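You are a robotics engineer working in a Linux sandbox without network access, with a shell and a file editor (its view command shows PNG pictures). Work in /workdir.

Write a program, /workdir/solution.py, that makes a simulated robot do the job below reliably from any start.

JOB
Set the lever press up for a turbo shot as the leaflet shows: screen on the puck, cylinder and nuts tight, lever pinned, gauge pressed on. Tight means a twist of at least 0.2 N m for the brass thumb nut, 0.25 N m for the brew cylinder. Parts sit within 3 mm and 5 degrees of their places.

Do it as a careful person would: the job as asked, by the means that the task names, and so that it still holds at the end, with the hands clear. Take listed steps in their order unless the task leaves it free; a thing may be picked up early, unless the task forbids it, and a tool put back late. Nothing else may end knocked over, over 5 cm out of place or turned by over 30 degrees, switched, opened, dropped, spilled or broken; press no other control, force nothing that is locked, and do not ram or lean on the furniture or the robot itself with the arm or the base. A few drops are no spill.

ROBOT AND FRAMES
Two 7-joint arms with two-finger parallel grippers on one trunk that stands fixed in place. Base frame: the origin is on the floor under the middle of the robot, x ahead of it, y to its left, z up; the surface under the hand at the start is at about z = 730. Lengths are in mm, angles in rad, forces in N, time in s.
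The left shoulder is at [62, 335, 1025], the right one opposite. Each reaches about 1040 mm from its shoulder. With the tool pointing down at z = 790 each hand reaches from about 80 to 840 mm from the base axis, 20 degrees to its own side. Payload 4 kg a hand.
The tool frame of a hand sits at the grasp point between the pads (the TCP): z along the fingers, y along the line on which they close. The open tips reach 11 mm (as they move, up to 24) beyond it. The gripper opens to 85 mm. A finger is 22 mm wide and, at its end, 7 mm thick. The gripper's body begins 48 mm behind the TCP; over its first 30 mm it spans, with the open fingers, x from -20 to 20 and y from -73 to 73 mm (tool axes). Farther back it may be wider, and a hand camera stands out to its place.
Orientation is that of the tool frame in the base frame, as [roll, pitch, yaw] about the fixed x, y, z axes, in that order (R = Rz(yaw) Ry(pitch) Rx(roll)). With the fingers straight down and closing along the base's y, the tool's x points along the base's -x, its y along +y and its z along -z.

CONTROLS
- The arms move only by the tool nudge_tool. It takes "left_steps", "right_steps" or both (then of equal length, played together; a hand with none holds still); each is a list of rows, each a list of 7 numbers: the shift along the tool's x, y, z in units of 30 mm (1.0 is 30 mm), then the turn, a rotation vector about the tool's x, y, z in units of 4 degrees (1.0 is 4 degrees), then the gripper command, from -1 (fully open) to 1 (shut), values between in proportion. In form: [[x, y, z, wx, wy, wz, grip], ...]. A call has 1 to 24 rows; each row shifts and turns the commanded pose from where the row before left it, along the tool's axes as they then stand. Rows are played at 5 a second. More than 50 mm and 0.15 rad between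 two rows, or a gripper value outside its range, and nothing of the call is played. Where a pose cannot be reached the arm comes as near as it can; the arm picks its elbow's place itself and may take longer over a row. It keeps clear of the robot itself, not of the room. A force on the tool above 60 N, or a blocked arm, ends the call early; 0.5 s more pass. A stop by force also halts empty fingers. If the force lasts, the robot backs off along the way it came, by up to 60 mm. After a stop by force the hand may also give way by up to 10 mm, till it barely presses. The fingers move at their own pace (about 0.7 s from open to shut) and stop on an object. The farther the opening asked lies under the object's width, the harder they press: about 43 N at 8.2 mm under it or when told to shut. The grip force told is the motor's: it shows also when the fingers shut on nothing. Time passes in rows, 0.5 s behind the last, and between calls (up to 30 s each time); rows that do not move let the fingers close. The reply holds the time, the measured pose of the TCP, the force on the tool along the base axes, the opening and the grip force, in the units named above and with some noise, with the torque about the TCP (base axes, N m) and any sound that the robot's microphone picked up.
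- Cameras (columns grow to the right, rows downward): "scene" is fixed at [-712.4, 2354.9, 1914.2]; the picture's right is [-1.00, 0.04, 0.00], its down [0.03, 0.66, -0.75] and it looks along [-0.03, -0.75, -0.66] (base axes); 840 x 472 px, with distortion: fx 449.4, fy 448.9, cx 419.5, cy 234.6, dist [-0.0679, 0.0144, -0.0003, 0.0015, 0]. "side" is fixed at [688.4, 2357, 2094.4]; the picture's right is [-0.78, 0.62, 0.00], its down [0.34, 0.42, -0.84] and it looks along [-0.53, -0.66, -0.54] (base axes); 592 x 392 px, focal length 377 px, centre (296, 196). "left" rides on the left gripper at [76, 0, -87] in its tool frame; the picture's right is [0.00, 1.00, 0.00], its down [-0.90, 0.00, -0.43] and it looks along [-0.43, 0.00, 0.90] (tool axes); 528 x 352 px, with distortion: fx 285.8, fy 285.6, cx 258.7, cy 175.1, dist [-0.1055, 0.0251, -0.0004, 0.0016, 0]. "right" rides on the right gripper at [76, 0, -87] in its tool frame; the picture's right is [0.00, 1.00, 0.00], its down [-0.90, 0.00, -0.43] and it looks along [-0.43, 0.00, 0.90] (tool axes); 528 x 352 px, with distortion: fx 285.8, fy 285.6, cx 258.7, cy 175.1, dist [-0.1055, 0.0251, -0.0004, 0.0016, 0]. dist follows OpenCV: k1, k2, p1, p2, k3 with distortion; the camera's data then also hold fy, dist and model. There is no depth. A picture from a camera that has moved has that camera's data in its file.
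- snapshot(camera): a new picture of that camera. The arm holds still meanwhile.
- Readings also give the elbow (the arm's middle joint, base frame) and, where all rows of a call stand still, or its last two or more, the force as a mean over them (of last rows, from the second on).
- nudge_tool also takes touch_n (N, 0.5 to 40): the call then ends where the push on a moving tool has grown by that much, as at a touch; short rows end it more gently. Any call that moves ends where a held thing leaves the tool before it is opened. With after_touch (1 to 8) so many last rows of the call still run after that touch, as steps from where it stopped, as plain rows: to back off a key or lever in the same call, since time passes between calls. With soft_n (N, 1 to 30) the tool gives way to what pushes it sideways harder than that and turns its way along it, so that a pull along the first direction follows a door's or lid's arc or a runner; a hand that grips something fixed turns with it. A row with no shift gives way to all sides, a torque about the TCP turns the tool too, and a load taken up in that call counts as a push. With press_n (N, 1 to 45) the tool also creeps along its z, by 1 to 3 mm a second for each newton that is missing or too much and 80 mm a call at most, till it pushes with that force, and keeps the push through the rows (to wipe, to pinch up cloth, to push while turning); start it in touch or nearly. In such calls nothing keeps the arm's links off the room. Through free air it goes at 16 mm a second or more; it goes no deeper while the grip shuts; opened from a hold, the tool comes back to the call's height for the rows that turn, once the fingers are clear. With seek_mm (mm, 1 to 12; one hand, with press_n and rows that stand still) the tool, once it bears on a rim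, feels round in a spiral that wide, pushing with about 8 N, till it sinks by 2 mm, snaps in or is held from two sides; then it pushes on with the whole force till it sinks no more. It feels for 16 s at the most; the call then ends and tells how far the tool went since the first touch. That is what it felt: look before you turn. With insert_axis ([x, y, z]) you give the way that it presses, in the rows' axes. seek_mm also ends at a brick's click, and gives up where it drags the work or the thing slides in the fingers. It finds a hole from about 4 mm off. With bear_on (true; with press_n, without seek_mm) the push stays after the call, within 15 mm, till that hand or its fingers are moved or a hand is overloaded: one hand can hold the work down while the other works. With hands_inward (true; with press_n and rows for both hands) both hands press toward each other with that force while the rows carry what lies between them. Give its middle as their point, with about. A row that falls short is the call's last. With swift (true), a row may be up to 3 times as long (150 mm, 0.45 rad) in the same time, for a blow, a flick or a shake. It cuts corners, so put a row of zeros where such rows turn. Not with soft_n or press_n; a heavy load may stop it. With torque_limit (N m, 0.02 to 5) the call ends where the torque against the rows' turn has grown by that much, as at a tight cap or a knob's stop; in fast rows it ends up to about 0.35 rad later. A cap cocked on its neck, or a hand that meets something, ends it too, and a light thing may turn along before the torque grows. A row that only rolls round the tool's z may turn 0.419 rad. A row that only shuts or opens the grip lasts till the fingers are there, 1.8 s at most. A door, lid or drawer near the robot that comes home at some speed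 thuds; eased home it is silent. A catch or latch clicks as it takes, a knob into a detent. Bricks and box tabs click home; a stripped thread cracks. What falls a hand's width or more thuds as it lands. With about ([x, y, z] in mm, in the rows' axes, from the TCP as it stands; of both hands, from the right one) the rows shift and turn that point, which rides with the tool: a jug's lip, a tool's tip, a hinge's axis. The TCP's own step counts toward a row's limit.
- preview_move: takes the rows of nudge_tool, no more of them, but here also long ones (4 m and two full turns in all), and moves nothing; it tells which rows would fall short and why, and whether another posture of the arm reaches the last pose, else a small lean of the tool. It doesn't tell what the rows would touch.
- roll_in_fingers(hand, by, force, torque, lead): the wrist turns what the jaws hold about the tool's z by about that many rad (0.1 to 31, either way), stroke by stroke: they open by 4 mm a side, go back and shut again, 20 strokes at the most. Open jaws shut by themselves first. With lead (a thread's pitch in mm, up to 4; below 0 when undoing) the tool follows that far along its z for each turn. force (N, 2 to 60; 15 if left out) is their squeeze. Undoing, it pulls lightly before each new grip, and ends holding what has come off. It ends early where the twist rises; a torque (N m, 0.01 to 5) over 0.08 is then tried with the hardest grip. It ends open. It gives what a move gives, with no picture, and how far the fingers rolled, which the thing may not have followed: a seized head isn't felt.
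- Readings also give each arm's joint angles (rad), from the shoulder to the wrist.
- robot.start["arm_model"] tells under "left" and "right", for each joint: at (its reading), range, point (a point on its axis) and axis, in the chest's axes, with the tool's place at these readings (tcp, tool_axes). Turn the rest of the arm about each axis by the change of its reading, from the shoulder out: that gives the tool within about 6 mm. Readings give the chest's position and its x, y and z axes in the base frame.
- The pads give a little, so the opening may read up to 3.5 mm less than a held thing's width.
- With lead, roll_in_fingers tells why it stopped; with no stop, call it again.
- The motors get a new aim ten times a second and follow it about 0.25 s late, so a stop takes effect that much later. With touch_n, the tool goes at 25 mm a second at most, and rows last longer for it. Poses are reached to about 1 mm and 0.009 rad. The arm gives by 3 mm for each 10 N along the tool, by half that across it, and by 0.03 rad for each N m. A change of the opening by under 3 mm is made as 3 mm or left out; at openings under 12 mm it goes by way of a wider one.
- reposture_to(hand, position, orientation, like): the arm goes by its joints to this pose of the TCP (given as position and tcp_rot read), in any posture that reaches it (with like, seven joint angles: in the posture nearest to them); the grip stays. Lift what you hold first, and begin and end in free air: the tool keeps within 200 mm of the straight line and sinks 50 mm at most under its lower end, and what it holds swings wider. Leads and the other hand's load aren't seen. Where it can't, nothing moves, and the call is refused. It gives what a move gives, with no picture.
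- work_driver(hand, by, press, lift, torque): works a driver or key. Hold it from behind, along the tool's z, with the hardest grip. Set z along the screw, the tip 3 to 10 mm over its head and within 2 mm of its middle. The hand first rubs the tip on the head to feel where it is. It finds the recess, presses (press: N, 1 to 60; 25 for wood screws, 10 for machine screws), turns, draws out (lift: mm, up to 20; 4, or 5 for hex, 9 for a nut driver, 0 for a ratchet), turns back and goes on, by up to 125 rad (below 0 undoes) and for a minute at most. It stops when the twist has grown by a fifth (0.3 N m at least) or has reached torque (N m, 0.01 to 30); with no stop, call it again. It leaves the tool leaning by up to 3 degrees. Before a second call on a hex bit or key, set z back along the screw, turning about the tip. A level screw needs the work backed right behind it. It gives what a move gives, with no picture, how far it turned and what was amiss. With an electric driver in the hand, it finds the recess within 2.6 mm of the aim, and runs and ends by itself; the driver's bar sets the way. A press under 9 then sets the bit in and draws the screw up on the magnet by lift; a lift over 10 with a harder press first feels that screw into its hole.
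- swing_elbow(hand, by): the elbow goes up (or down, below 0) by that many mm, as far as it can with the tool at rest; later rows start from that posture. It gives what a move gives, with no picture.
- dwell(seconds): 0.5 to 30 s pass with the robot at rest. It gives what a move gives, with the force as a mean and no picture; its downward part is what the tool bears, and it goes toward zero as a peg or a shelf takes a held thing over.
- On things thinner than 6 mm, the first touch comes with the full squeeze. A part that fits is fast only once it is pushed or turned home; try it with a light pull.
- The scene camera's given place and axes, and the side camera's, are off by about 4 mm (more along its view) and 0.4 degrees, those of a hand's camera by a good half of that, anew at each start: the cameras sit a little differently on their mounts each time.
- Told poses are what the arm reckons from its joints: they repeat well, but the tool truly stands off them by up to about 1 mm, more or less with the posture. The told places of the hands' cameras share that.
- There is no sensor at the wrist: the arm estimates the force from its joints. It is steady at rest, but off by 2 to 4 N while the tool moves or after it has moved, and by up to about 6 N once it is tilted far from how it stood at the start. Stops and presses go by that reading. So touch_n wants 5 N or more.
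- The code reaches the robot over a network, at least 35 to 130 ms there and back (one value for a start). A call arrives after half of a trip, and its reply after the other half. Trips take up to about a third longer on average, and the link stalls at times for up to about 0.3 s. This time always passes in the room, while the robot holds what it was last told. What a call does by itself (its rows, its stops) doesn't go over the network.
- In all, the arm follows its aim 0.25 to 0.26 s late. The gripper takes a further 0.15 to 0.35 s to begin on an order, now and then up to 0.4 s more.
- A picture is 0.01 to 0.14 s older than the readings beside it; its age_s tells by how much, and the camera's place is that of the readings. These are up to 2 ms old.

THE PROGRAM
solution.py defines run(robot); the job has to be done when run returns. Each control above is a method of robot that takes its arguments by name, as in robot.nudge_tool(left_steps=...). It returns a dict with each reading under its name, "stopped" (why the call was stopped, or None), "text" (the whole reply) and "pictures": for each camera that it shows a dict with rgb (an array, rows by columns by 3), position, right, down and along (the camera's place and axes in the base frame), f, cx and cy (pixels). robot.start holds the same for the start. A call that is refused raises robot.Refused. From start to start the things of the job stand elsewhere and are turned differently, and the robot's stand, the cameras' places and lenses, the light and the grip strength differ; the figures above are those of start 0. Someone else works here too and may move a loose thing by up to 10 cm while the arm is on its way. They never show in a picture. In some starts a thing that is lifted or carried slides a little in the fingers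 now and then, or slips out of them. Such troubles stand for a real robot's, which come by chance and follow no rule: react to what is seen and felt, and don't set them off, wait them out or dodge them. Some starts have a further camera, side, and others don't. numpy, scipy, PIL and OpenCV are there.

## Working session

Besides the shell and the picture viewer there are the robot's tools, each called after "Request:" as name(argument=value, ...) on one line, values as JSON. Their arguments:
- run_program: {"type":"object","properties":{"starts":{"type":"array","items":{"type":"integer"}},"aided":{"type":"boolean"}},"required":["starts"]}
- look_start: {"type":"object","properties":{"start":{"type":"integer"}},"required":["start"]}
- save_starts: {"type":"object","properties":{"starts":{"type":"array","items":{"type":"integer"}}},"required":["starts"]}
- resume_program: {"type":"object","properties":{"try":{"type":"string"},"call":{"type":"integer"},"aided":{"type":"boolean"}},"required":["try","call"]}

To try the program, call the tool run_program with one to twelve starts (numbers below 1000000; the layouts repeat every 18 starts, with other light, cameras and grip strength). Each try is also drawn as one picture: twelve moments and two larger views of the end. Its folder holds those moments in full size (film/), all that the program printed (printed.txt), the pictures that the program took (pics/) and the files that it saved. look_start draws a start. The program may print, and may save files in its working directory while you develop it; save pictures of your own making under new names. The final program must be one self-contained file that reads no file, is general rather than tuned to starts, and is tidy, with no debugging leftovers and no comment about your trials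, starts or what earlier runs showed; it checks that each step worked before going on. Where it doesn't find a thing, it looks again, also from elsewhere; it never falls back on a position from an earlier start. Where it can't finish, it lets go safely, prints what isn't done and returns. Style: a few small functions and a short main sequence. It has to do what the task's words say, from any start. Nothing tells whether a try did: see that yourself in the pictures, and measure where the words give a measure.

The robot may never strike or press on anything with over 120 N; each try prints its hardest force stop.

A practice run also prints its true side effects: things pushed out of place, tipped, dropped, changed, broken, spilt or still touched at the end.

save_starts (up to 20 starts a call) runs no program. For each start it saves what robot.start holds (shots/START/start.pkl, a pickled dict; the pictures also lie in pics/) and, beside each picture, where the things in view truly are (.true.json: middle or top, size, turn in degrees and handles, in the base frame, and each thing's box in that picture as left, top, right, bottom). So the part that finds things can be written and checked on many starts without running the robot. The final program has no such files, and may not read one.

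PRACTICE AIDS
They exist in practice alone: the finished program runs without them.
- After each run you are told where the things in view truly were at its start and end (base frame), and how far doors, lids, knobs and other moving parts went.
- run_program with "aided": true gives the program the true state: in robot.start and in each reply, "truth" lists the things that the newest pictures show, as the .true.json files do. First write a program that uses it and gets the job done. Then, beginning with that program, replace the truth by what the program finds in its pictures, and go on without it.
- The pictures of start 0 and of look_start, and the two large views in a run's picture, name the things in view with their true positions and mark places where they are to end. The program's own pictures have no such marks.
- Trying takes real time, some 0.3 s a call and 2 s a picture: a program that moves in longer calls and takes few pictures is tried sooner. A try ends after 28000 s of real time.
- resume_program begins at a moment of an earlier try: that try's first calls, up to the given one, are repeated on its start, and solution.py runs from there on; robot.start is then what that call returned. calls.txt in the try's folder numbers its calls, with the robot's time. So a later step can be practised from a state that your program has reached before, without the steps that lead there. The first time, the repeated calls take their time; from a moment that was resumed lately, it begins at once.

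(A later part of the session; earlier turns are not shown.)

Request:
run_program(starts=[65,70,83,88,81,76], aided=true)

```text
start 65: the program ran to its end; ended at 2514 s after 1022 calls; force stops 0; side effects: none; picture: runs/043_start65/film.png
truly, at the start (base frame, mm): press base middle [462.0, 5.0, 822.0], turned -90.0 degrees; slim scale middle [365.0, 190.0, 747.0], turned -90.0 degrees; shot glass middle [344.0, 384.0, 771.0], turned 66.0 degrees; walnut pillar middle [565.0, 380.0, 795.0], turned -90.0 degrees; walnut pillar middle [565.0, 318.0, 795.0], turned -90.0 degrees; red press bridge middle [475.0, 285.0, 805.0], turned -90.0 degrees; press portafilter middle [388.0, -170.0, 762.0], turned -90.0 degrees; tamped basket middle [316.0, -270.0, 752.0], turned 19.0 degrees; small puck screen middle [345.0, -357.0, 753.0], turned -90.0 degrees; press piston middle [482.0, -409.0, 783.0], turned 76.0 degrees; press lever middle [572.0, -209.0, 759.0], turned -90.0 degrees; hinge pin middle [600.0, 42.0, 748.0], turned -132.0 degrees; brass thumb nut middle [617.0, 401.0, 744.0], turned 38.0 degrees; brass thumb nut middle [340.0, 97.0, 747.0], turned -113.0 degrees; brew cylinder middle [497.0, -271.0, 768.0], turned -134.0 degrees; pressure gauge middle [595.0, -361.0, 751.0], turned 89.0 degrees
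truly, at the end (base frame, mm): press base middle [462.0, 5.0, 822.0], turned -90.0 degrees; slim scale middle [457.0, 5.0, 771.0], turned -88.0 degrees; shot glass middle [469.0, 6.0, 810.0], turned 7.0 degrees; walnut pillar middle [470.0, -95.0, 819.0], turned -135.0 degrees; walnut pillar middle [470.0, 105.0, 819.0], turned -75.0 degrees; red press bridge middle [469.0, 5.0, 931.0], turned -90.0 degrees; press portafilter middle [415.0, 5.0, 886.0], turned -91.0 degrees; small puck screen middle [469.0, 3.0, 905.0], turned -43.0 degrees; press piston middle [469.0, 4.0, 956.0], turned 135.0 degrees; press lever middle [572.0, -209.0, 759.0], turned -90.0 degrees; brass thumb nut middle [469.0, 105.0, 893.0], turned -126.0 degrees; brew cylinder middle [469.0, 5.0, 929.0], turned -113.0 degrees; pressure gauge middle [595.0, -361.0, 751.0], turned 89.0 degrees; red towel middle [395.0, 600.0, 749.0], its own corners [[416.0, 623.0, 731.0], [459.0, 500.0, 732.0], [418.0, 493.0, 731.0], [295.0, 660.0, 731.0]], 32% lying open; cream tray middle [660.0, 620.0, 745.0], turned 0.0 degrees
d 21s missing ['pin'] [('lever', 571, -206, 758, 0), ('gauge', 594, -360, 751, 0)] true [[(572, -209, 759, 0)], [(595, -361, 751, 0)], []]
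746 1768 study pin [555. 637. 738.] False m=0.15 False  true [] cpu 4
753 1781 study pin [556. 538. 738.] False m=0.18 False  true [] cpu 4
761 1798 study pin [640. 481. 738.] False m=0.20 False  true [] cpu 5
Trouble: the pin is nowhere to be seen.
770 1826 find 8s missing ['pin'] [] true [[]]
777 1846 study pin [ 322. -154.  786.] False m=0.20 False  true [] cpu 8
787 1881 study pin [246. -46. 738.] False m=0.19 False  true [] cpu 7
815 1924 find 34s missing ['pin'] [('lever', 571, -206, 759, 6), ('gauge', 594, -359, 752, 3)] true [[(572, -209, 759, 0)], [(595, -361, 751, 0)], []]
824 1976 study pin [554. 638. 738.] False m=0.14 False  true [] cpu 4
833 2005 study pin [285. -15. 739.] False m=0.21 False  true [(176, -165, 54, 67)] cpu 7
842 2031 study pin [ 316. -417.  745.] False m=0.20 False  true [(176, -165, 54, 67)] cpu 7
Trouble: the pin is nowhere to be seen.
870 2074 find 52s missing ['pin'] [('lever', 573, -207, 757, 15), ('gauge', 594, -360, 751, 3)] true [[(572, -209, 759, 0)], [(595, -361, 751, 0)], []]
879 2128 study pin [555. 639. 738.] False m=0.19 False  true [] cpu 4
887 2150 study pin [685.  39. 747.] False m=0.26 False  true [] cpu 5
895 2174 study pin [ 349. -350.  761.] False m=0.20 False  true [] cpu 5
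Trouble: the pin is nowhere to be seen.
904 2204 find 9s missing ['pin'] [] true [[]]
912 2236 study pin [283.  -8. 747.] False m=0.32 False  true [] cpu 9
919 2258 study pin [ 323. -157.  785.] False m=0.22 False  true [] cpu 9
947 2304 find 29s missing ['pin'] [('lever', 572, -206, 758, 1), ('gauge', 595, -360, 751, 3)] true [[(572, -209, 759, 0)], [(595, -361, 751, 0)], []]
954 2343 study pin [554. 547. 738.] False m=0.23 False  true [] cpu 3
962 2364 study pin [ 346. -358.  757.] False m=0.20 False  true [] cpu 6
969 2382 study pin [ 322. -171.  762.] False m=0.23 False  true [] cpu 6
Trouble: the pin is nowhere to be seen.
997 2425 find 52s missing ['pin'] [('lever', 571, -206, 759, 0), ('gauge', 594, -360, 751, 2)] true [[(572, -209, 759, 0)], [(595, -361, 751, 0)], []]
1004 2465 study pin [555. 551. 738.] False m=0.27 False  true [] cpu 4
1014 2495 study pin [243. -21. 738.] False m=0.22 False  true [] cpu 7
1022 2514 study pin [663. 479. 738.] False m=0.22 False  true [] cpu 4
Trouble: the pin is nowhere to be seen.
Not done: lever and pin, gauge
1022 2514 ===== 18 recover pics 294 cpu 688

start 70: the program ran to its end; ended at 1146 s after 513 calls; force stops 0; side effects: none; picture: runs/043_start70/film.png
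truly, at the start (base frame, mm): press base middle [600.0, 2.0, 822.0], turned -91.0 degrees; slim scale middle [447.0, 107.0, 747.0], turned 17.0 degrees; shot glass middle [450.0, 293.0, 771.0], turned 179.0 degrees; walnut pillar middle [708.0, 376.0, 795.0], turned -91.0 degrees; walnut pillar middle [707.0, 314.0, 795.0], turned -91.0 degrees; red press bridge middle [617.0, 282.0, 805.0], turned -91.0 degrees; press portafilter middle [524.0, -172.0, 762.0], turned -91.0 degrees; tamped basket middle [480.0, -266.0, 752.0], turned -91.0 degrees; small puck screen middle [479.0, -358.0, 753.0], turned -91.0 degrees; press piston middle [570.0, -411.0, 783.0], turned 99.0 degrees; press lever middle [733.0, -235.0, 751.0], turned 156.0 degrees; hinge pin middle [433.0, -64.0, 748.0], turned 47.0 degrees; brass thumb nut middle [510.0, 401.0, 747.0], turned -176.0 degrees; brass thumb nut middle [500.0, -28.0, 747.0], turned 10.0 degrees; brew cylinder middle [580.0, -270.0, 768.0], turned -91.0 degrees; pressure gauge middle [665.0, -326.0, 751.0], turned 27.0 degrees
truly, at the end (base frame, mm): press base middle [601.0, 2.0, 822.0], turned -91.0 degrees; slim scale middle [596.0, 1.0, 771.0], turned -91.0 degrees; shot glass middle [609.0, 3.0, 810.0], turned 163.0 degrees; walnut pillar middle [608.0, -97.0, 819.0], turned -121.0 degrees; walnut pillar middle [611.0, 102.0, 819.0], turned -62.0 degrees; red press bridge middle [610.0, 2.0, 931.0], turned -91.0 degrees; press portafilter middle [555.0, 3.0, 886.0], turned -91.0 degrees; small puck screen middle [609.0, 1.0, 905.0], turned -47.0 degrees; press piston middle [609.0, 1.0, 956.0], turned 159.0 degrees; press lever middle [608.0, -43.0, 979.0], turned -91.0 degrees; hinge pin middle [606.0,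 56.0, 981.0], turned 88.0 degrees; brass thumb nut middle [608.0, -98.0, 893.0], turned -101.0 degrees; brass thumb nut middle [610.0, 102.0, 893.0], turned 82.0 degrees; brew cylinder middle [609.0, 1.0, 929.0], turned -55.0 degrees; pressure gauge middle [609.0, 1.0, 1002.0], turned -91.0 degrees; red towel middle [545.0, 600.0, 749.0], its own corners [[566.0, 623.0, 731.0], [609.0, 500.0, 732.0], [568.0, 493.0, 731.0], [445.0, 660.0, 731.0]], 32% lying open
001 examine pin m=0.50 d=1.2/1.3 e=(0.0 -0.8 -0.3) t0/67
449 1008 took w=15.6
451 1015 plan lever right cost 2.78 lean 15 cpu 0.0
455 1022 examine lever m=0.63 d=0.8/0.2 e=(0.0 0.4 -0.4) y+0.7 t0/0
459 1030 took w=22.4
462 1041 load m=0.47 d= [-0.2 -0.  -0.2] [-0.1  0.3  0. ] e=(-0.5 1.6 -0.3) y+0.1 t0/0
462 1041 press True m=0.61 d= [ 0.2 -0.1  0. ] -0.4 bridge e=(-1.7 -0.2 -0.4) y-0.2 t0/0 cpu 0.6
464 1047 advance left=-0.0 xyz [ 0.7  0.4 -0. ] F [-1. -1. -3.]
467 1057 view True el 50
468 1057 press True m=0.49 d= [0.3 0.3 0. ] 0.6 bridge e=(-1.4 0.1 -0.4) y+0.4 t0/0 cpu 0.6
468 1057 hinge off [ 0.6  0.7 -0.2] [-0.1 -0.  -0.6] m=0.47 e=(-1.1 1.5 0.6) y-0.2 t0/0
470 1058 press True m=0.50 d= [-0.2 -0.7  0. ] -0.1 bridge e=(-1.7 -0.6 -0.4) y+0.3 t0/0 cpu 0.6
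470 1058 hinge off [ 0.8  1.  -0.4] [-0.1 -0.1 -0.7] m=0.47 e=(-1.3 0.7 0.6) y-0.4 t0/0
472 1060 press True m=0.48 d= [-0.1  0.   0. ] -0.0 bridge e=(-1.7 -0.6 -0.4) y+0.3 t0/0 cpu 0.6
472 1060 hinge off [-0.8  1.   0.4] [-0.1 -0.1 -0.6] m=0.45 e=(-1.2 0.3 0.4) y-0.3 t0/0
474 1062 press True m=0.49 d= [-0.  -0.1  0. ] -0.0 bridge e=(-1.7 -0.7 -0.4) y+0.3 t0/0 cpu 0.6
474 1062 hinge off [ 0.9  1.1 -1.3] [-0.  -0.1 -0.6] m=0.47 e=(-1.3 0.6 -0.1) y-0.4 t0/0
478 1076 load m=0.38 d= [-0.   0.2  0. ] [-0.  -0.  -0.1] e=(-0.3 0.2 -0.0) t60/126
480 1080 advance left=25.7 xyz [-25.7   0.4  -0.5] F [-6.  3. -3.]
481 1084    STOP in row 3 (left hand): it sank and bears again, or is held from two sides; the commanded pose is now th
481 1084 push 8 {'seek_mm': 4} moved [27.   0.2  0.2]
489 1099 press True m=0.52 d= [0.6 1.1 0. ] -0.3 base e=(-0.6 0.6 -0.5) y-0.0 t0/0 cpu 0.6
489 1099 misfit lever 0.9mm 1.5deg m=0.61 [0.1 0.4 0.8] seat e=(-0.9 1.5 -1.6) y-0.0 t2/2
489 1099 ===== 18 install gauge pics 96 cpu 132
490 1103 plan gauge right cost 1.54 lean 15 cpu 0.4
494 1109 examine gauge m=0.61 d=0.3/4.0 e=(-0.3 0.9 0.0) y-1.0 t0/0
498 1116 took w=39.5
500 1122 load m=0.58 d= [ 0.2  0.  -0.2] [ 0.5 -0.1 -1.9] e=(-1.0 0.7 -0.2) y+1.0 t0/1
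500 1122 press True m=0.60 d= [-0.7 -0.3  0. ] 0.1 piston e=(-0.8 1.1 0.0) t0/0 cpu 0.7
502 1128 advance left=-0.9 xyz [-0.5 -0.6 -0.9] F [-2.  1. -2.]
508 1137 push 20 {} moved [-0.1 -0.1 -0.4]
509 1138    HEARD snap
509 1138 push 30 {} moved [-0.1  0.4 -0.9]
512 1142 press True m=0.60 d= [-0.4  0.3  0. ] -0.2 base e=(-1.7 0.6 -0.5) y-0.1 t0/0 cpu 0.7
512 1142 misfit gauge 1.0mm 3.2deg m=0.65 [ 0.5 -0.8  0.3] seat e=(-1.2 1.5 1.5) y-0.1 t0/0
512 1142 ===== 19 recover pics 100 cpu 136

start 83: the program ran to its end; ended at 1284 s after 534 calls; force stops 0; side effects: none; picture: runs/043_start83/film.png
truly, at the start (base frame, mm): press base middle [462.0, 5.0, 822.0], turned -90.0 degrees; slim scale middle [365.0, 190.0, 747.0], turned -90.0 degrees; shot glass middle [344.0, 384.0, 771.0], turned 66.0 degrees; walnut pillar middle [565.0, 380.0, 795.0], turned -90.0 degrees; walnut pillar middle [565.0, 318.0, 795.0], turned -90.0 degrees; red press bridge middle [475.0, 285.0, 805.0], turned -90.0 degrees; press portafilter middle [388.0, -170.0, 762.0], turned -90.0 degrees; tamped basket middle [316.0, -270.0, 752.0], turned 19.0 degrees; small puck screen middle [345.0, -357.0, 753.0], turned -90.0 degrees; press piston middle [482.0, -409.0, 783.0], turned 76.0 degrees; press lever middle [572.0, -209.0, 759.0], turned -90.0 degrees; hinge pin middle [600.0, 42.0, 748.0], turned -132.0 degrees; brass thumb nut middle [617.0, 401.0, 744.0], turned 38.0 degrees; brass thumb nut middle [340.0, 97.0, 747.0], turned -113.0 degrees; brew cylinder middle [497.0, -271.0, 768.0], turned -134.0 degrees; pressure gauge middle [595.0, -361.0, 751.0], turned 89.0 degrees
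truly, at the end (base frame, mm): press base middle [462.0, 6.0, 822.0], turned -90.0 degrees; slim scale middle [459.0, 5.0, 771.0], turned -90.0 degrees; shot glass middle [471.0, 6.0, 810.0], turned 6.0 degrees; walnut pillar middle [471.0, -95.0, 819.0], turned -135.0 degrees; walnut pillar middle [471.0, 106.0, 819.0], turned -75.0 degrees; red press bridge middle [471.0, 6.0, 931.0], turned -90.0 degrees; press portafilter middle [416.0, 7.0, 886.0], turned -90.0 degrees; tamped basket middle [470.0, 7.0, 898.0], turned 19.0 degrees; small puck screen middle [469.0, 7.0, 905.0], turned -46.0 degrees; press piston middle [470.0, 7.0, 956.0], turned 137.0 degrees; press lever middle [409.0, -128.0, 769.0], turned -101.0 degrees; hinge pin middle [470.0, 60.0, 980.0], turned -92.0 degrees; brass thumb nut middle [470.0, -94.0, 893.0], turned -126.0 degrees; brass thumb nut middle [471.0, 106.0, 893.0], turned -129.0 degrees; brew cylinder middle [470.0, 7.0, 929.0], turned -112.0 degrees; pressure gauge middle [595.0, -361.0, 751.0], turned 89.0 degrees
eg m=0.13 [-2.  -0.9  0.6] seat e=(61.0 91.1 208.4) y+10.8 t2/170
509 1204 Off 3 6 lever 19.4mm 10.7deg m=0.15 [13.4 13.9 -2.1] seat e=(61.0 91.1 208.4) y+10.8 t2/170
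Trouble: the lever is not in its seat.
511 1215 view True el 60
512 1215 press True m=0.50 d= [-0.1  0.2  0. ] 0.0 base e=(-0.5 1.3 -0.5) y-0.1 t0/0 cpu 0.7
512 1215 misfit lever 4.7mm 4.2deg m=0.20 [-3.4 -2.3  2.3] seat e=(60.9 91.3 208.4) y+10.9 t2/170
514 1218 press True m=0.49 d= [-0.1  0.   0. ] -0.1 base e=(-0.6 1.4 -0.5) y-0.2 t0/0 cpu 1.3
514 1218 Off 2 0 lever 2.8mm 2.7deg m=0.14 [-2.5 -1.   1. ] seat e=(60.7 91.4 208.4) y+10.8 t2/170
517 1228 press True m=0.46 d= [ 0.2 -0.   0. ] 0.0 base e=(-0.4 1.3 -0.5) y-0.2 t0/0 cpu 1.8
517 1228 Off 3 0 lever 1.8mm 1.0deg m=0.14 [-1.7 -0.5  0.4] seat e=(60.9 91.3 208.4) y+10.8 t2/170
517 1228 Off 3 6 lever 20.2mm 6.4deg m=0.13 [14.1 14.4 -1.2] seat e=(60.9 91.3 208.4) y+10.8 t2/170
Trouble: the lever is not in its seat.
519 1239 view True el 60
520 1239 press True m=0.51 d= [ 0. -0.  0.] 0.1 base e=(-0.4 1.3 -0.5) y-0.1 t0/0 cpu 0.7
520 1239 misfit lever 4.9mm 4.2deg m=0.18 [-3.5 -2.4  2.5] seat e=(61.0 91.3 208.4) y+10.9 t2/170
522 1242 press True m=0.49 d= [-0.2  0.   0. ] -0.1 base e=(-0.6 1.4 -0.5) y-0.2 t0/0 cpu 1.4
522 1242 Off 2 0 lever 4.6mm 3.0deg m=0.14 [-3.2 -2.3  2.3] seat e=(60.7 91.4 208.4) y+10.8 t2/170
525 1253 press True m=0.46 d= [ 0.  -0.1  0. ] -0.0 base e=(-0.6 1.3 -0.5) y-0.3 t0/0 cpu 1.8
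525 1253 Off 3 0 lever 2.0mm 1.4deg m=0.13 [-1.8 -0.7  0.2] seat e=(60.7 91.3 208.4) y+10.7 t2/170
525 1253 Off 3 6 lever 19.8mm 34.1deg m=0.17 [12.1 15.7  0.1] seat e=(60.7 91.3 208.4) y+10.7 t2/170
Trouble: the lever is not in its seat.
527 1263 view True el 60
528 1263 press True m=0.50 d= [-0.  -0.1  0. ] 0.1 base e=(-0.6 1.2 -0.5) y-0.2 t0/0 cpu 0.7
528 1263 misfit lever 4.9mm 2.5deg m=0.18 [-3.5 -2.3  2.6] seat e=(60.7 91.2 208.4) y+10.8 t2/170
530 1267 press True m=0.48 d= [ 0.1 -0.1  0. ] -0.1 base e=(-0.6 1.2 -0.5) y-0.3 t0/0 cpu 1.3
530 1267 Off 2 0 lever 2.1mm 1.5deg m=0.13 [-1.9 -0.7  0.2] seat e=(60.7 91.1 208.4) y+10.7 t2/170
533 1277 press True m=0.45 d= [ 0.1 -0.1  0. ] 0.0 base e=(-0.5 1.1 -0.5) y-0.3 t0/0 cpu 1.9
533 1277 Off 3 0 lever 2.0mm 0.8deg m=0.13 [-1.8 -0.7  0.6] seat e=(60.8 91.1 208.4) y+10.7 t2/170
533 1277 Off 3 6 lever 21.8mm 14.3deg m=0.15 [ 9.9 18.7  5.1] seat e=(60.8 91.1 208.4) y+10.7 t2/170
Trouble: the lever is not in its seat.
Not done: lever and pin, gauge
533 1277 ===== 18 recover pics 106 cpu 166

start 88: the program ran to its end; ended at 1222 s after 498 calls; force stops 0; side effects: none; picture: runs/043_start88/film.png
truly, at the start (base frame, mm): press base middle [600.0, 2.0, 822.0], turned -91.0 degrees; slim scale middle [447.0, 107.0, 747.0], turned 17.0 degrees; shot glass middle [450.0, 293.0, 771.0], turned 179.0 degrees; walnut pillar middle [708.0, 376.0, 795.0], turned -91.0 degrees; walnut pillar middle [707.0, 314.0, 795.0], turned -91.0 degrees; red press bridge middle [617.0, 282.0, 805.0], turned -91.0 degrees; press portafilter middle [524.0, -172.0, 762.0], turned -91.0 degrees; tamped basket middle [480.0, -266.0, 752.0], turned -91.0 degrees; small puck screen middle [479.0, -358.0, 753.0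], turned -91.0 degrees; press piston middle [570.0, -411.0, 783.0], turned 99.0 degrees; press lever middle [733.0, -235.0, 751.0], turned 156.0 degrees; hinge pin middle [433.0, -64.0, 748.0], turned 47.0 degrees; brass thumb nut middle [510.0, 401.0, 747.0], turned -176.0 degrees; brass thumb nut middle [500.0, -28.0, 747.0], turned 10.0 degrees; brew cylinder middle [580.0, -270.0, 768.0], turned -91.0 degrees; pressure gauge middle [665.0, -326.0, 751.0], turned 27.0 degrees
truly, at the end (base frame, mm): press base middle [601.0, 2.0, 822.0], turned -91.0 degrees; slim scale middle [596.0, 1.0, 771.0], turned -91.0 degrees; shot glass middle [609.0, 2.0, 810.0], turned 148.0 degrees; walnut pillar middle [608.0, -98.0, 819.0], turned -122.0 degrees; walnut pillar middle [612.0, 102.0, 819.0], turned -61.0 degrees; red press bridge middle [610.0, 2.0, 931.0], turned -91.0 degrees; press portafilter middle [555.0, 3.0, 886.0], turned -92.0 degrees; tamped basket middle [610.0, 1.0, 898.0], turned -64.0 degrees; small puck screen middle [610.0, 2.0, 905.0], turned -44.0 degrees; press piston middle [610.0, 2.0, 956.0], turned 161.0 degrees; press lever middle [607.0, -43.0, 979.0], turned -92.0 degrees; hinge pin middle [605.0, 56.0, 981.0], turned 88.0 degrees; brass thumb nut middle [608.0, -98.0, 893.0], turned -106.0 degrees; brass thumb nut middle [611.0, 102.0, 893.0], turned 87.0 degrees; brew cylinder middle [609.0, 1.0, 929.0], turned -56.0 degrees; pressure gauge middle [610.0, 2.0, 1002.0], turned -94.0 degrees
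ht cost 2.94 lean 15 cpu 0.0
427 1023 plan pin left cost 4.45 lean 60 cpu 0.0
431 1033 examine pin m=0.54 d=1.6/2.1 e=(-1.2 -0.7 0.2) t0/67
435 1041 took w=15.5
437 1048 plan lever right cost 2.94 lean 15 cpu 0.0
441 1055 examine lever m=0.57 d=1.5/0.1 e=(1.0 -1.3 -0.6) y+0.2 t2/0
445 1063 took w=22.4
448 1074 load m=0.48 d= [-0.1 -0.1  0. ] [-0.3 -0.6  0.2] e=(-0.1 0.8 -0.6) y-0.5 t1/1
448 1074 press True m=0.60 d= [ 0.  -1.2  0. ] -0.6 bridge e=(0.1 -1.7 -0.4) y-0.8 t0/0 cpu 0.5
450 1081 advance left=0.4 xyz [0.2 0.3 0.4] F [-0. -1. -3.]
453 1090 view True el 50
454 1090 press True m=0.52 d= [-1.  1.  0.] 0.8 bridge e=(-0.9 -0.7 -0.4) y+0.1 t0/0 cpu 0.6
454 1090 hinge off [ 1.3  2.1 -1.3] [-0.  -0.9 -0.8] m=0.45 e=(0.1 0.1 -0.5) y-0.7 t1/1
456 1092 press True m=0.52 d= [-0.4 -0.1  0. ] 0.1 bridge e=(-1.3 -0.8 -0.4) y+0.1 t0/0 cpu 0.6
456 1092 hinge off [ 0.6  2.2 -1. ] [-0.3 -0.  -0.8] m=0.44 e=(-0.1 -0.3 -1.7) y-0.7 t0/1
458 1094 press True m=0.52 d= [0.1 0.  0. ] -0.1 bridge e=(-1.2 -0.7 -0.4) y+0.1 t0/0 cpu 0.6
458 1094 hinge off [-0.4  2.1 -0.2] [-0.2 -0.2 -0.7] m=0.45 e=(-0.1 -0.2 -1.7) y-0.7 t0/1
461 1108 load m=0.30 d= [-0.7 -0.  -0.2] [-0.  -0.1  0.1] e=(-1.7 -0.3 0.1) t60/127
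463 1111 advance left=27.8 xyz [-27.8   0.4   0.1] F [-1.  0. -4.]
464 1122    STOP in row 3 (left hand): it sank and bears again, or is held from two sides; the commanded pose is now th
464 1122 push 8 {'seek_mm': 4} moved [21.   1.4 -0.2]
465 1140 push 8 {'seek_mm': 4} moved [ 8.7 -1.   0. ]
473 1155 press True m=0.55 d= [ 2.5 -0.7  0. ] -1.1 base e=(0.8 -1.1 -0.5) y-1.0 t0/0 cpu 0.6
473 1155 misfit lever 1.5mm 0.9deg m=0.59 [0.1 0.9 1.2] seat e=(0.8 -0.3 -1.6) y+0.0 t2/2
473 1155 ===== 18 install gauge pics 95 cpu 129
474 1160 plan gauge right cost 1.52 lean 15 cpu 0.4
478 1166 examine gauge m=0.64 d=0.4/0.0 e=(0.3 -0.1 0.0) y+1.0 t0/0
482 1174 took w=39.2
484 1180 load m=0.57 d= [-1.1  0.1  7.3] [ 0.6 -3.1 -1.9] e=(0.9 -0.1 1.6) y+2.1 t3/0
484 1180 press True m=0.56 d= [-0.3  0.9  0. ] 0.5 piston e=(1.0 -0.5 0.0) t0/0 cpu 0.7
486 1184 advance left=6.2 xyz [-0.6  0.3  6.2] F [ 0. -0. -0.]
487 1202 push 8 {'seek_mm': 4} moved [ 0.6 -1.5 -5.5]
493 1213 push 20 {} moved [0.5 0.7 0. ]
494 1214    HEARD snap
494 1214 push 30 {} moved [-0.2 -0.1 -1.3]
497 1217 press True m=0.52 d= [-0.9  0.2  0. ] 0.4 base e=(-0.4 -0.1 -0.5) y-0.2 t0/0 cpu 0.7
497 1217 misfit gauge 1.9mm 3.6deg m=0.65 [ 1.7 -0.2  0.9] seat e=(-0.9 -0.3 1.5) y+2.8 t0/0
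497 1217 ===== 19 recover pics 99 cpu 132

start 81: the program ran to its end; ended at 1771 s after 694 calls; force stops 0; side effects: none; picture: runs/043_start81/film.png
truly, at the start (base frame, mm): press base middle [545.0, 57.0, 822.0], turned -88.0 degrees; slim scale middle [414.0, 235.0, 747.0], turned -65.0 degrees; shot glass middle [448.0, 363.0, 771.0], turned 149.0 degrees; walnut pillar middle [635.0, 436.0, 795.0], turned -88.0 degrees; walnut pillar middle [638.0, 374.0, 795.0], turned -88.0 degrees; red press bridge middle [549.0, 337.0, 805.0], turned -88.0 degrees; press portafilter middle [477.0, -120.0, 762.0], turned -88.0 degrees; tamped basket middle [414.0, -231.0, 752.0], turned 172.0 degrees; small puck screen middle [441.0, -309.0, 753.0], turned -88.0 degrees; press piston middle [520.0, -347.0, 783.0], turned 172.0 degrees; press lever middle [712.0, -122.0, 741.0], turned -88.0 degrees; hinge pin middle [443.0, 136.0, 748.0], turned 33.0 degrees; brass thumb nut middle [450.0, 439.0, 747.0], turned 80.0 degrees; brass thumb nut middle [382.0, 141.0, 747.0], turned -115.0 degrees; brew cylinder middle [538.0, -215.0, 768.0], turned -88.0 degrees; pressure gauge middle [661.0, -370.0, 742.0], turned 86.0 degrees
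truly, at the end (base frame, mm): press base middle [541.0, 77.0, 822.0], turned -87.0 degrees; slim scale middle [537.0, 76.0, 771.0], turned -87.0 degrees; shot glass middle [549.0, 72.0, 810.0], turned 137.0 degrees; walnut pillar middle [555.0, -22.0, 819.0], turned 135.0 degrees; walnut pillar middle [543.0, 178.0, 819.0], turned -10.0 degrees; red press bridge middle [549.0, 77.0, 931.0], turned -87.0 degrees; press portafilter middle [477.0, -120.0, 762.0], turned -88.0 degrees; tamped basket middle [414.0, -231.0, 752.0], turned 172.0 degrees; small puck screen middle [441.0, -309.0, 753.0], turned -88.0 degrees; press piston middle [520.0, -347.0, 783.0], turned 172.0 degrees; press lever middle [712.0, -122.0, 741.0], turned -88.0 degrees; brass thumb nut middle [416.0, -52.0, 747.0], turned 69.0 degrees; brass thumb nut middle [544.0, 177.0, 900.0], turned 53.0 degrees; brew cylinder middle [538.0, -215.0, 768.0], turned -88.0 degrees; pressure gauge middle [661.0, -370.0, 742.0], turned 86.0 degrees; red towel middle [495.0, 650.0, 749.0], its own corners [[516.0, 672.0, 731.0], [559.0, 550.0, 732.0], [518.0, 543.0, 731.0], [395.0, 710.0, 731.0]], 32% lying open
} moved [-9.4  1.7  0.2]
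628 1550 load m=0.40 d= [-0.2 -0.1 -0. ] [-0.   0.1 -0. ] e=(0.3 2.5 -1.2) t0/180
628 1550 press True m=0.51 d= [0.1 0.1 0. ] -0.1 bridge e=(-0.2 4.1 -0.4) y-0.4 t0/0 cpu 0.3
630 1555 advance left=12.9 xyz [ 0.4  0.1 12.9] F [-1.  1.  2.]
631 1572 push 8 {'seek_mm': 4} moved [ 4.4 -3.1 -0.1]
634 1577 load m=0.42 d= [ 0.1 -0.1  0. ] [-0. -0.  0.] e=(0.8 -0.9 -1.0) t92/88
634 1577 improvise nut tilt 92 ('right', np.float64(1.1), 27.5, 'lean 88->0') cpu 6
642 1602 hand_over left -> right nut e=(0.8 -0.9 -1.0) t92/88
644 1608 load m=0.41 d= [-0.4  0.   0. ] [0.  0.2 0. ] e=(-0.4 0.9 1.0) t0/0
646 1612 advance left=1.6 xyz [0.5 0.2 1.6] F [ 0. -1.  0.]
649 1620 set down nut [416. -52. 747.] cpu 2
Trouble: the nut does not go into its seat.
649 1620 plan nut left cost 1.62 lean 0 cpu 0.4
653 1627 examine nut m=0.53 d=3.1/0.0 e=(1.1 3.4 -0.0) t0/0
657 1635 took w=28.1
659 1640 load m=0.44 d= [-0.9 -0.7  1.2] [-0.1  1.8 -0. ] e=(-0.6 2.7 -1.0) t2/1
659 1640 press True m=0.49 d= [-0.1  0.2  0. ] 0.1 bridge e=(-0.3 4.3 -0.4) y-0.3 t0/0 cpu 0.3
661 1644 advance left=13.2 xyz [-0.4 -0.1 13.2] F [-2.  1.  3.]
662 1662 push 8 {'seek_mm': 4} moved [-0.2  0.8 -1.9]
663 1678 push 8 {'seek_mm': 4} moved [-0.5 -0.1 -0.7]
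666 1680 load m=0.56 d= [-2.7 -0.9  1.4] [-0.   0.3  0. ] e=(-0.2 5.3 -4.6) t0/0
666 1680 press True m=0.49 d= [ 0.3 -0.1  0. ] -0.0 bridge e=(-0.1 4.2 -0.4) y-0.3 t0/0 cpu 0.3
668 1685 advance left=9.6 xyz [-0.3  0.3  9.6] F [-1.  1.  1.]
669 1702 push 8 {'seek_mm': 4} moved [-0.3 -0.4 -0.1]
672 1704 load m=0.59 d= [-0.2 -0.2  0. ] [-0.   0.1  0. ] e=(-0.6 4.8 -4.5) t0/0
672 1704 press True m=0.52 d= [0.1 0.1 0. ] 0.2 bridge e=(0.0 4.3 -0.4) y-0.1 t0/0 cpu 0.2
674 1708 advance left=9.5 xyz [-0.3  1.   9.5] F [-1. -0.  1.]
675 1723 push 8 {'seek_mm': 4} moved [4.2 9.2 0. ]
678 1728 load m=0.50 d= [-0.  -0.1  0.1] [-0.   0.2  0. ] e=(1.2 -3.8 -3.4) t92/92
678 1728 improvise nut tilt 92 ('right', np.float64(1.5), 27.5, 'lean 88->2') cpu 6
686 1753 hand_over left -> right nut e=(2.2 -4.8 -0.4) t92/91
688 1758 load m=0.53 d= [-2.5 -0.1  4.9] [0.1 1.6 0. ] e=(-0.0 -0.3 -0.1) t2/180
690 1762 advance left=0.2 xyz [ 0.4 -0.3  0.2] F [-2.  1.  2.]
694 1772 set down nut [416. -52. 747.] cpu 2
Trouble: the nut does not go into its seat.
Not done: left nut, left nut tight, right nut, right nut tight, room for the handle, portafilter, basket, screen, cylinder, cylinder tight, piston, lever and pin, gauge
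694 1772 ===== 7 recover pics 161 cpu 296

start 76: the program ran to its end; ended at 1025 s after 436 calls; force stops 0; side effects: none; picture: runs/043_start76/film.png
truly, at the start (base frame, mm): press base middle [409.0, 3.0, 822.0], turned -90.0 degrees; slim scale middle [267.0, 175.0, 747.0], turned -64.0 degrees; shot glass middle [263.0, 377.0, 771.0], turned 82.0 degrees; walnut pillar middle [512.0, 378.0, 795.0], turned -90.0 degrees; walnut pillar middle [512.0, 316.0, 795.0], turned -90.0 degrees; red press bridge middle [393.0, 320.0, 803.0], turned 97.0 degrees; press portafilter middle [335.0, -172.0, 762.0], turned -90.0 degrees; tamped basket middle [291.0, -267.0, 752.0], turned -90.0 degrees; small puck screen middle [291.0, -359.0, 753.0], turned -90.0 degrees; press piston middle [456.0, -440.0, 777.0], turned 179.0 degrees; press lever middle [551.0, -212.0, 753.0], turned -68.0 degrees; hinge pin middle [550.0, -84.0, 748.0], turned -88.0 degrees; brass thumb nut middle [527.0, 433.0, 743.0], turned 85.0 degrees; brass thumb nut middle [555.0, -30.0, 747.0], turned 79.0 degrees; brew cylinder middle [391.0, -269.0, 768.0], turned -90.0 degrees; pressure gauge middle [506.0, -369.0, 751.0], turned -90.0 degrees
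truly, at the end (base frame, mm): press base middle [409.0, 3.0, 822.0], turned -90.0 degrees; slim scale middle [404.0, 3.0, 771.0], turned -91.0 degrees; shot glass middle [415.0, 3.0, 810.0], turned 21.0 degrees; walnut pillar middle [417.0, -97.0, 819.0], turned -135.0 degrees; walnut pillar middle [416.0, 104.0, 819.0], turned -76.0 degrees; red press bridge middle [416.0, 3.0, 931.0], turned -90.0 degrees; press portafilter middle [363.0, 3.0, 886.0], turned -90.0 degrees; tamped basket middle [417.0, 3.0, 898.0], turned -94.0 degrees; press piston middle [417.0, 3.0, 956.0], turned -88.0 degrees; press lever middle [416.0, -42.0, 979.0], turned -91.0 degrees; hinge pin middle [412.0, 57.0, 981.0], turned -91.0 degrees; brass thumb nut middle [417.0, 103.0, 893.0], turned 95.0 degrees; brew cylinder middle [417.0, 3.0, 929.0], turned -66.0 degrees; pressure gauge middle [417.0, 3.0, 1002.0], turned -91.0 degrees; red towel middle [345.0, 600.0, 749.0], its own corners [[366.0, 622.0, 731.0], [409.0, 500.0, 732.0], [368.0, 493.0, 731.0], [245.0, 660.0, 731.0]], 32% lying open; cream tray middle [610.0, 620.0, 745.0], turned 0.0 degrees
59 d= [-0.2  0.5  0. ] -0.0 base e=(-1.2 0.2 -0.5) y+0.0 t0/0 cpu 0.6
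372  883 misfit piston 1.0mm 0.7deg m=0.48 [-0.1 -0.7  0.8] seat e=(0.3 1.2 0.0) t0/0
372  883 ===== 17 hinge_lever pics 67 cpu 102
373  888 hinge lever right [100.  -0.  17.] 0.9 pin cost 0.3 lean 30 room 56 cpu 2.1
373  888 plan lever right cost 1.68 lean 30 cpu 0.0
373  888 plan pin left cost 3.21 lean 30 cpu 0.0
377  897 examine pin m=0.53 d=1.9/1.9 e=(-0.6 -0.1 -2.6) t0/0
381  905 took w=15.7
383  913 plan lever right cost 1.68 lean 30 cpu 0.0
387  920 examine lever m=0.62 d=1.2/1.2 e=(-0.4 0.4 0.3) y-0.1 t17/18
391  928 took w=22.3
393  933 load m=0.49 d= [-0.3 -0.1  0. ] [-0.1  0.1  0. ] e=(-0.1 1.5 -0.5) y-0.6 t0/0
393  933 press True m=0.57 d= [-0.3  0.6  0. ] -0.7 bridge e=(-0.0 0.8 -0.4) y-0.7 t0/0 cpu 0.5
395  939 advance left=-0.7 xyz [-0.2 -0.6 -0.7] F [ 1.  1. -0.]
397  947 view True el 50
398  947 press True m=0.43 d= [ 0.3 -0.2  0. ] 0.6 bridge e=(0.3 0.6 -0.4) y-0.0 t0/0 cpu 0.6
398  947 hinge off [-0.4  0.3 -0.1] [ 0.  -0.1 -0.6] m=0.51 e=(0.4 1.0 -0.2) y+0.3 t0/0
400  954 load m=0.44 d= [-0.5 -0.  -0.2] [ 0.   0.1 -0. ] e=(-0.2 -0.7 -2.8) t30/30
402  960 advance left=0.3 xyz [-0.3 -1.5 -1.1] F [-3.  0.  4.]
408  969 press True m=0.56 d= [ 0.2 -0.8  0. ] -1.1 base e=(-1.0 -0.0 -0.5) y-1.2 t0/0 cpu 0.6
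408  969 misfit lever 2.6mm 4.4deg m=0.54 [-0.4  2.6 -0.1] seat e=(0.6 -0.2 -1.6) y-0.2 t2/2
410  972 press True m=0.55 d= [-0.2  0.1  0. ] 0.3 base e=(-1.2 -0.0 -0.5) y-0.9 t0/0 cpu 1.2
410  972 Off 2 0 lever 1.1mm 2.6deg m=0.61 [-0.4  1.  -0.1] seat e=(0.6 -0.1 -1.6) y+0.1 t2/2
410  972 ===== 18 install gauge pics 76 cpu 111
412  980 plan gauge right cost 0.13 lean 0 cpu 0.1
416  986 examine gauge m=0.72 d=0.8/0.0 e=(0.1 -0.4 0.8) y-0.0 t0/0
420  994 took w=40.0
422  999 load m=0.62 d= [ 0.3  0.  -0.1] [ 0. -0. -0.] e=(0.2 -0.5 0.5) y+0.1 t0/0
422  999 press True m=0.56 d= [-0.5 -0.5  0. ] 0.7 piston e=(-0.2 0.3 0.0) t0/0 cpu 0.6
424 1005 advance left=0.0 xyz [1.  0.1 0. ] F [ 0. -1. -1.]
430 1014 push 20 {} moved [ 0.4  0.5 -0.9]
431 1015 push 30 {} moved [-0.1 -0.1 -0.3]
432 1017    HEARD snap
432 1017 push 38 {} moved [ 0.4  0.5 -1.3]
433 1019    STOP in row 5 (right hand): the held thing left the tool; the commanded pose is now the measured one
435 1020 press True m=0.58 d= [0.3 0.7 0. ] -0.1 base e=(-1.4 0.1 -0.5) y-0.3 t0/0 cpu 0.7
435 1020 misfit gauge 1.7mm 2.4deg m=0.65 [ 1.3 -0.5 -1.1] seat e=(-0.9 0.0 1.5) y+0.7 t0/0
435 1020 ===== 19 recover pics 80 cpu 114
```

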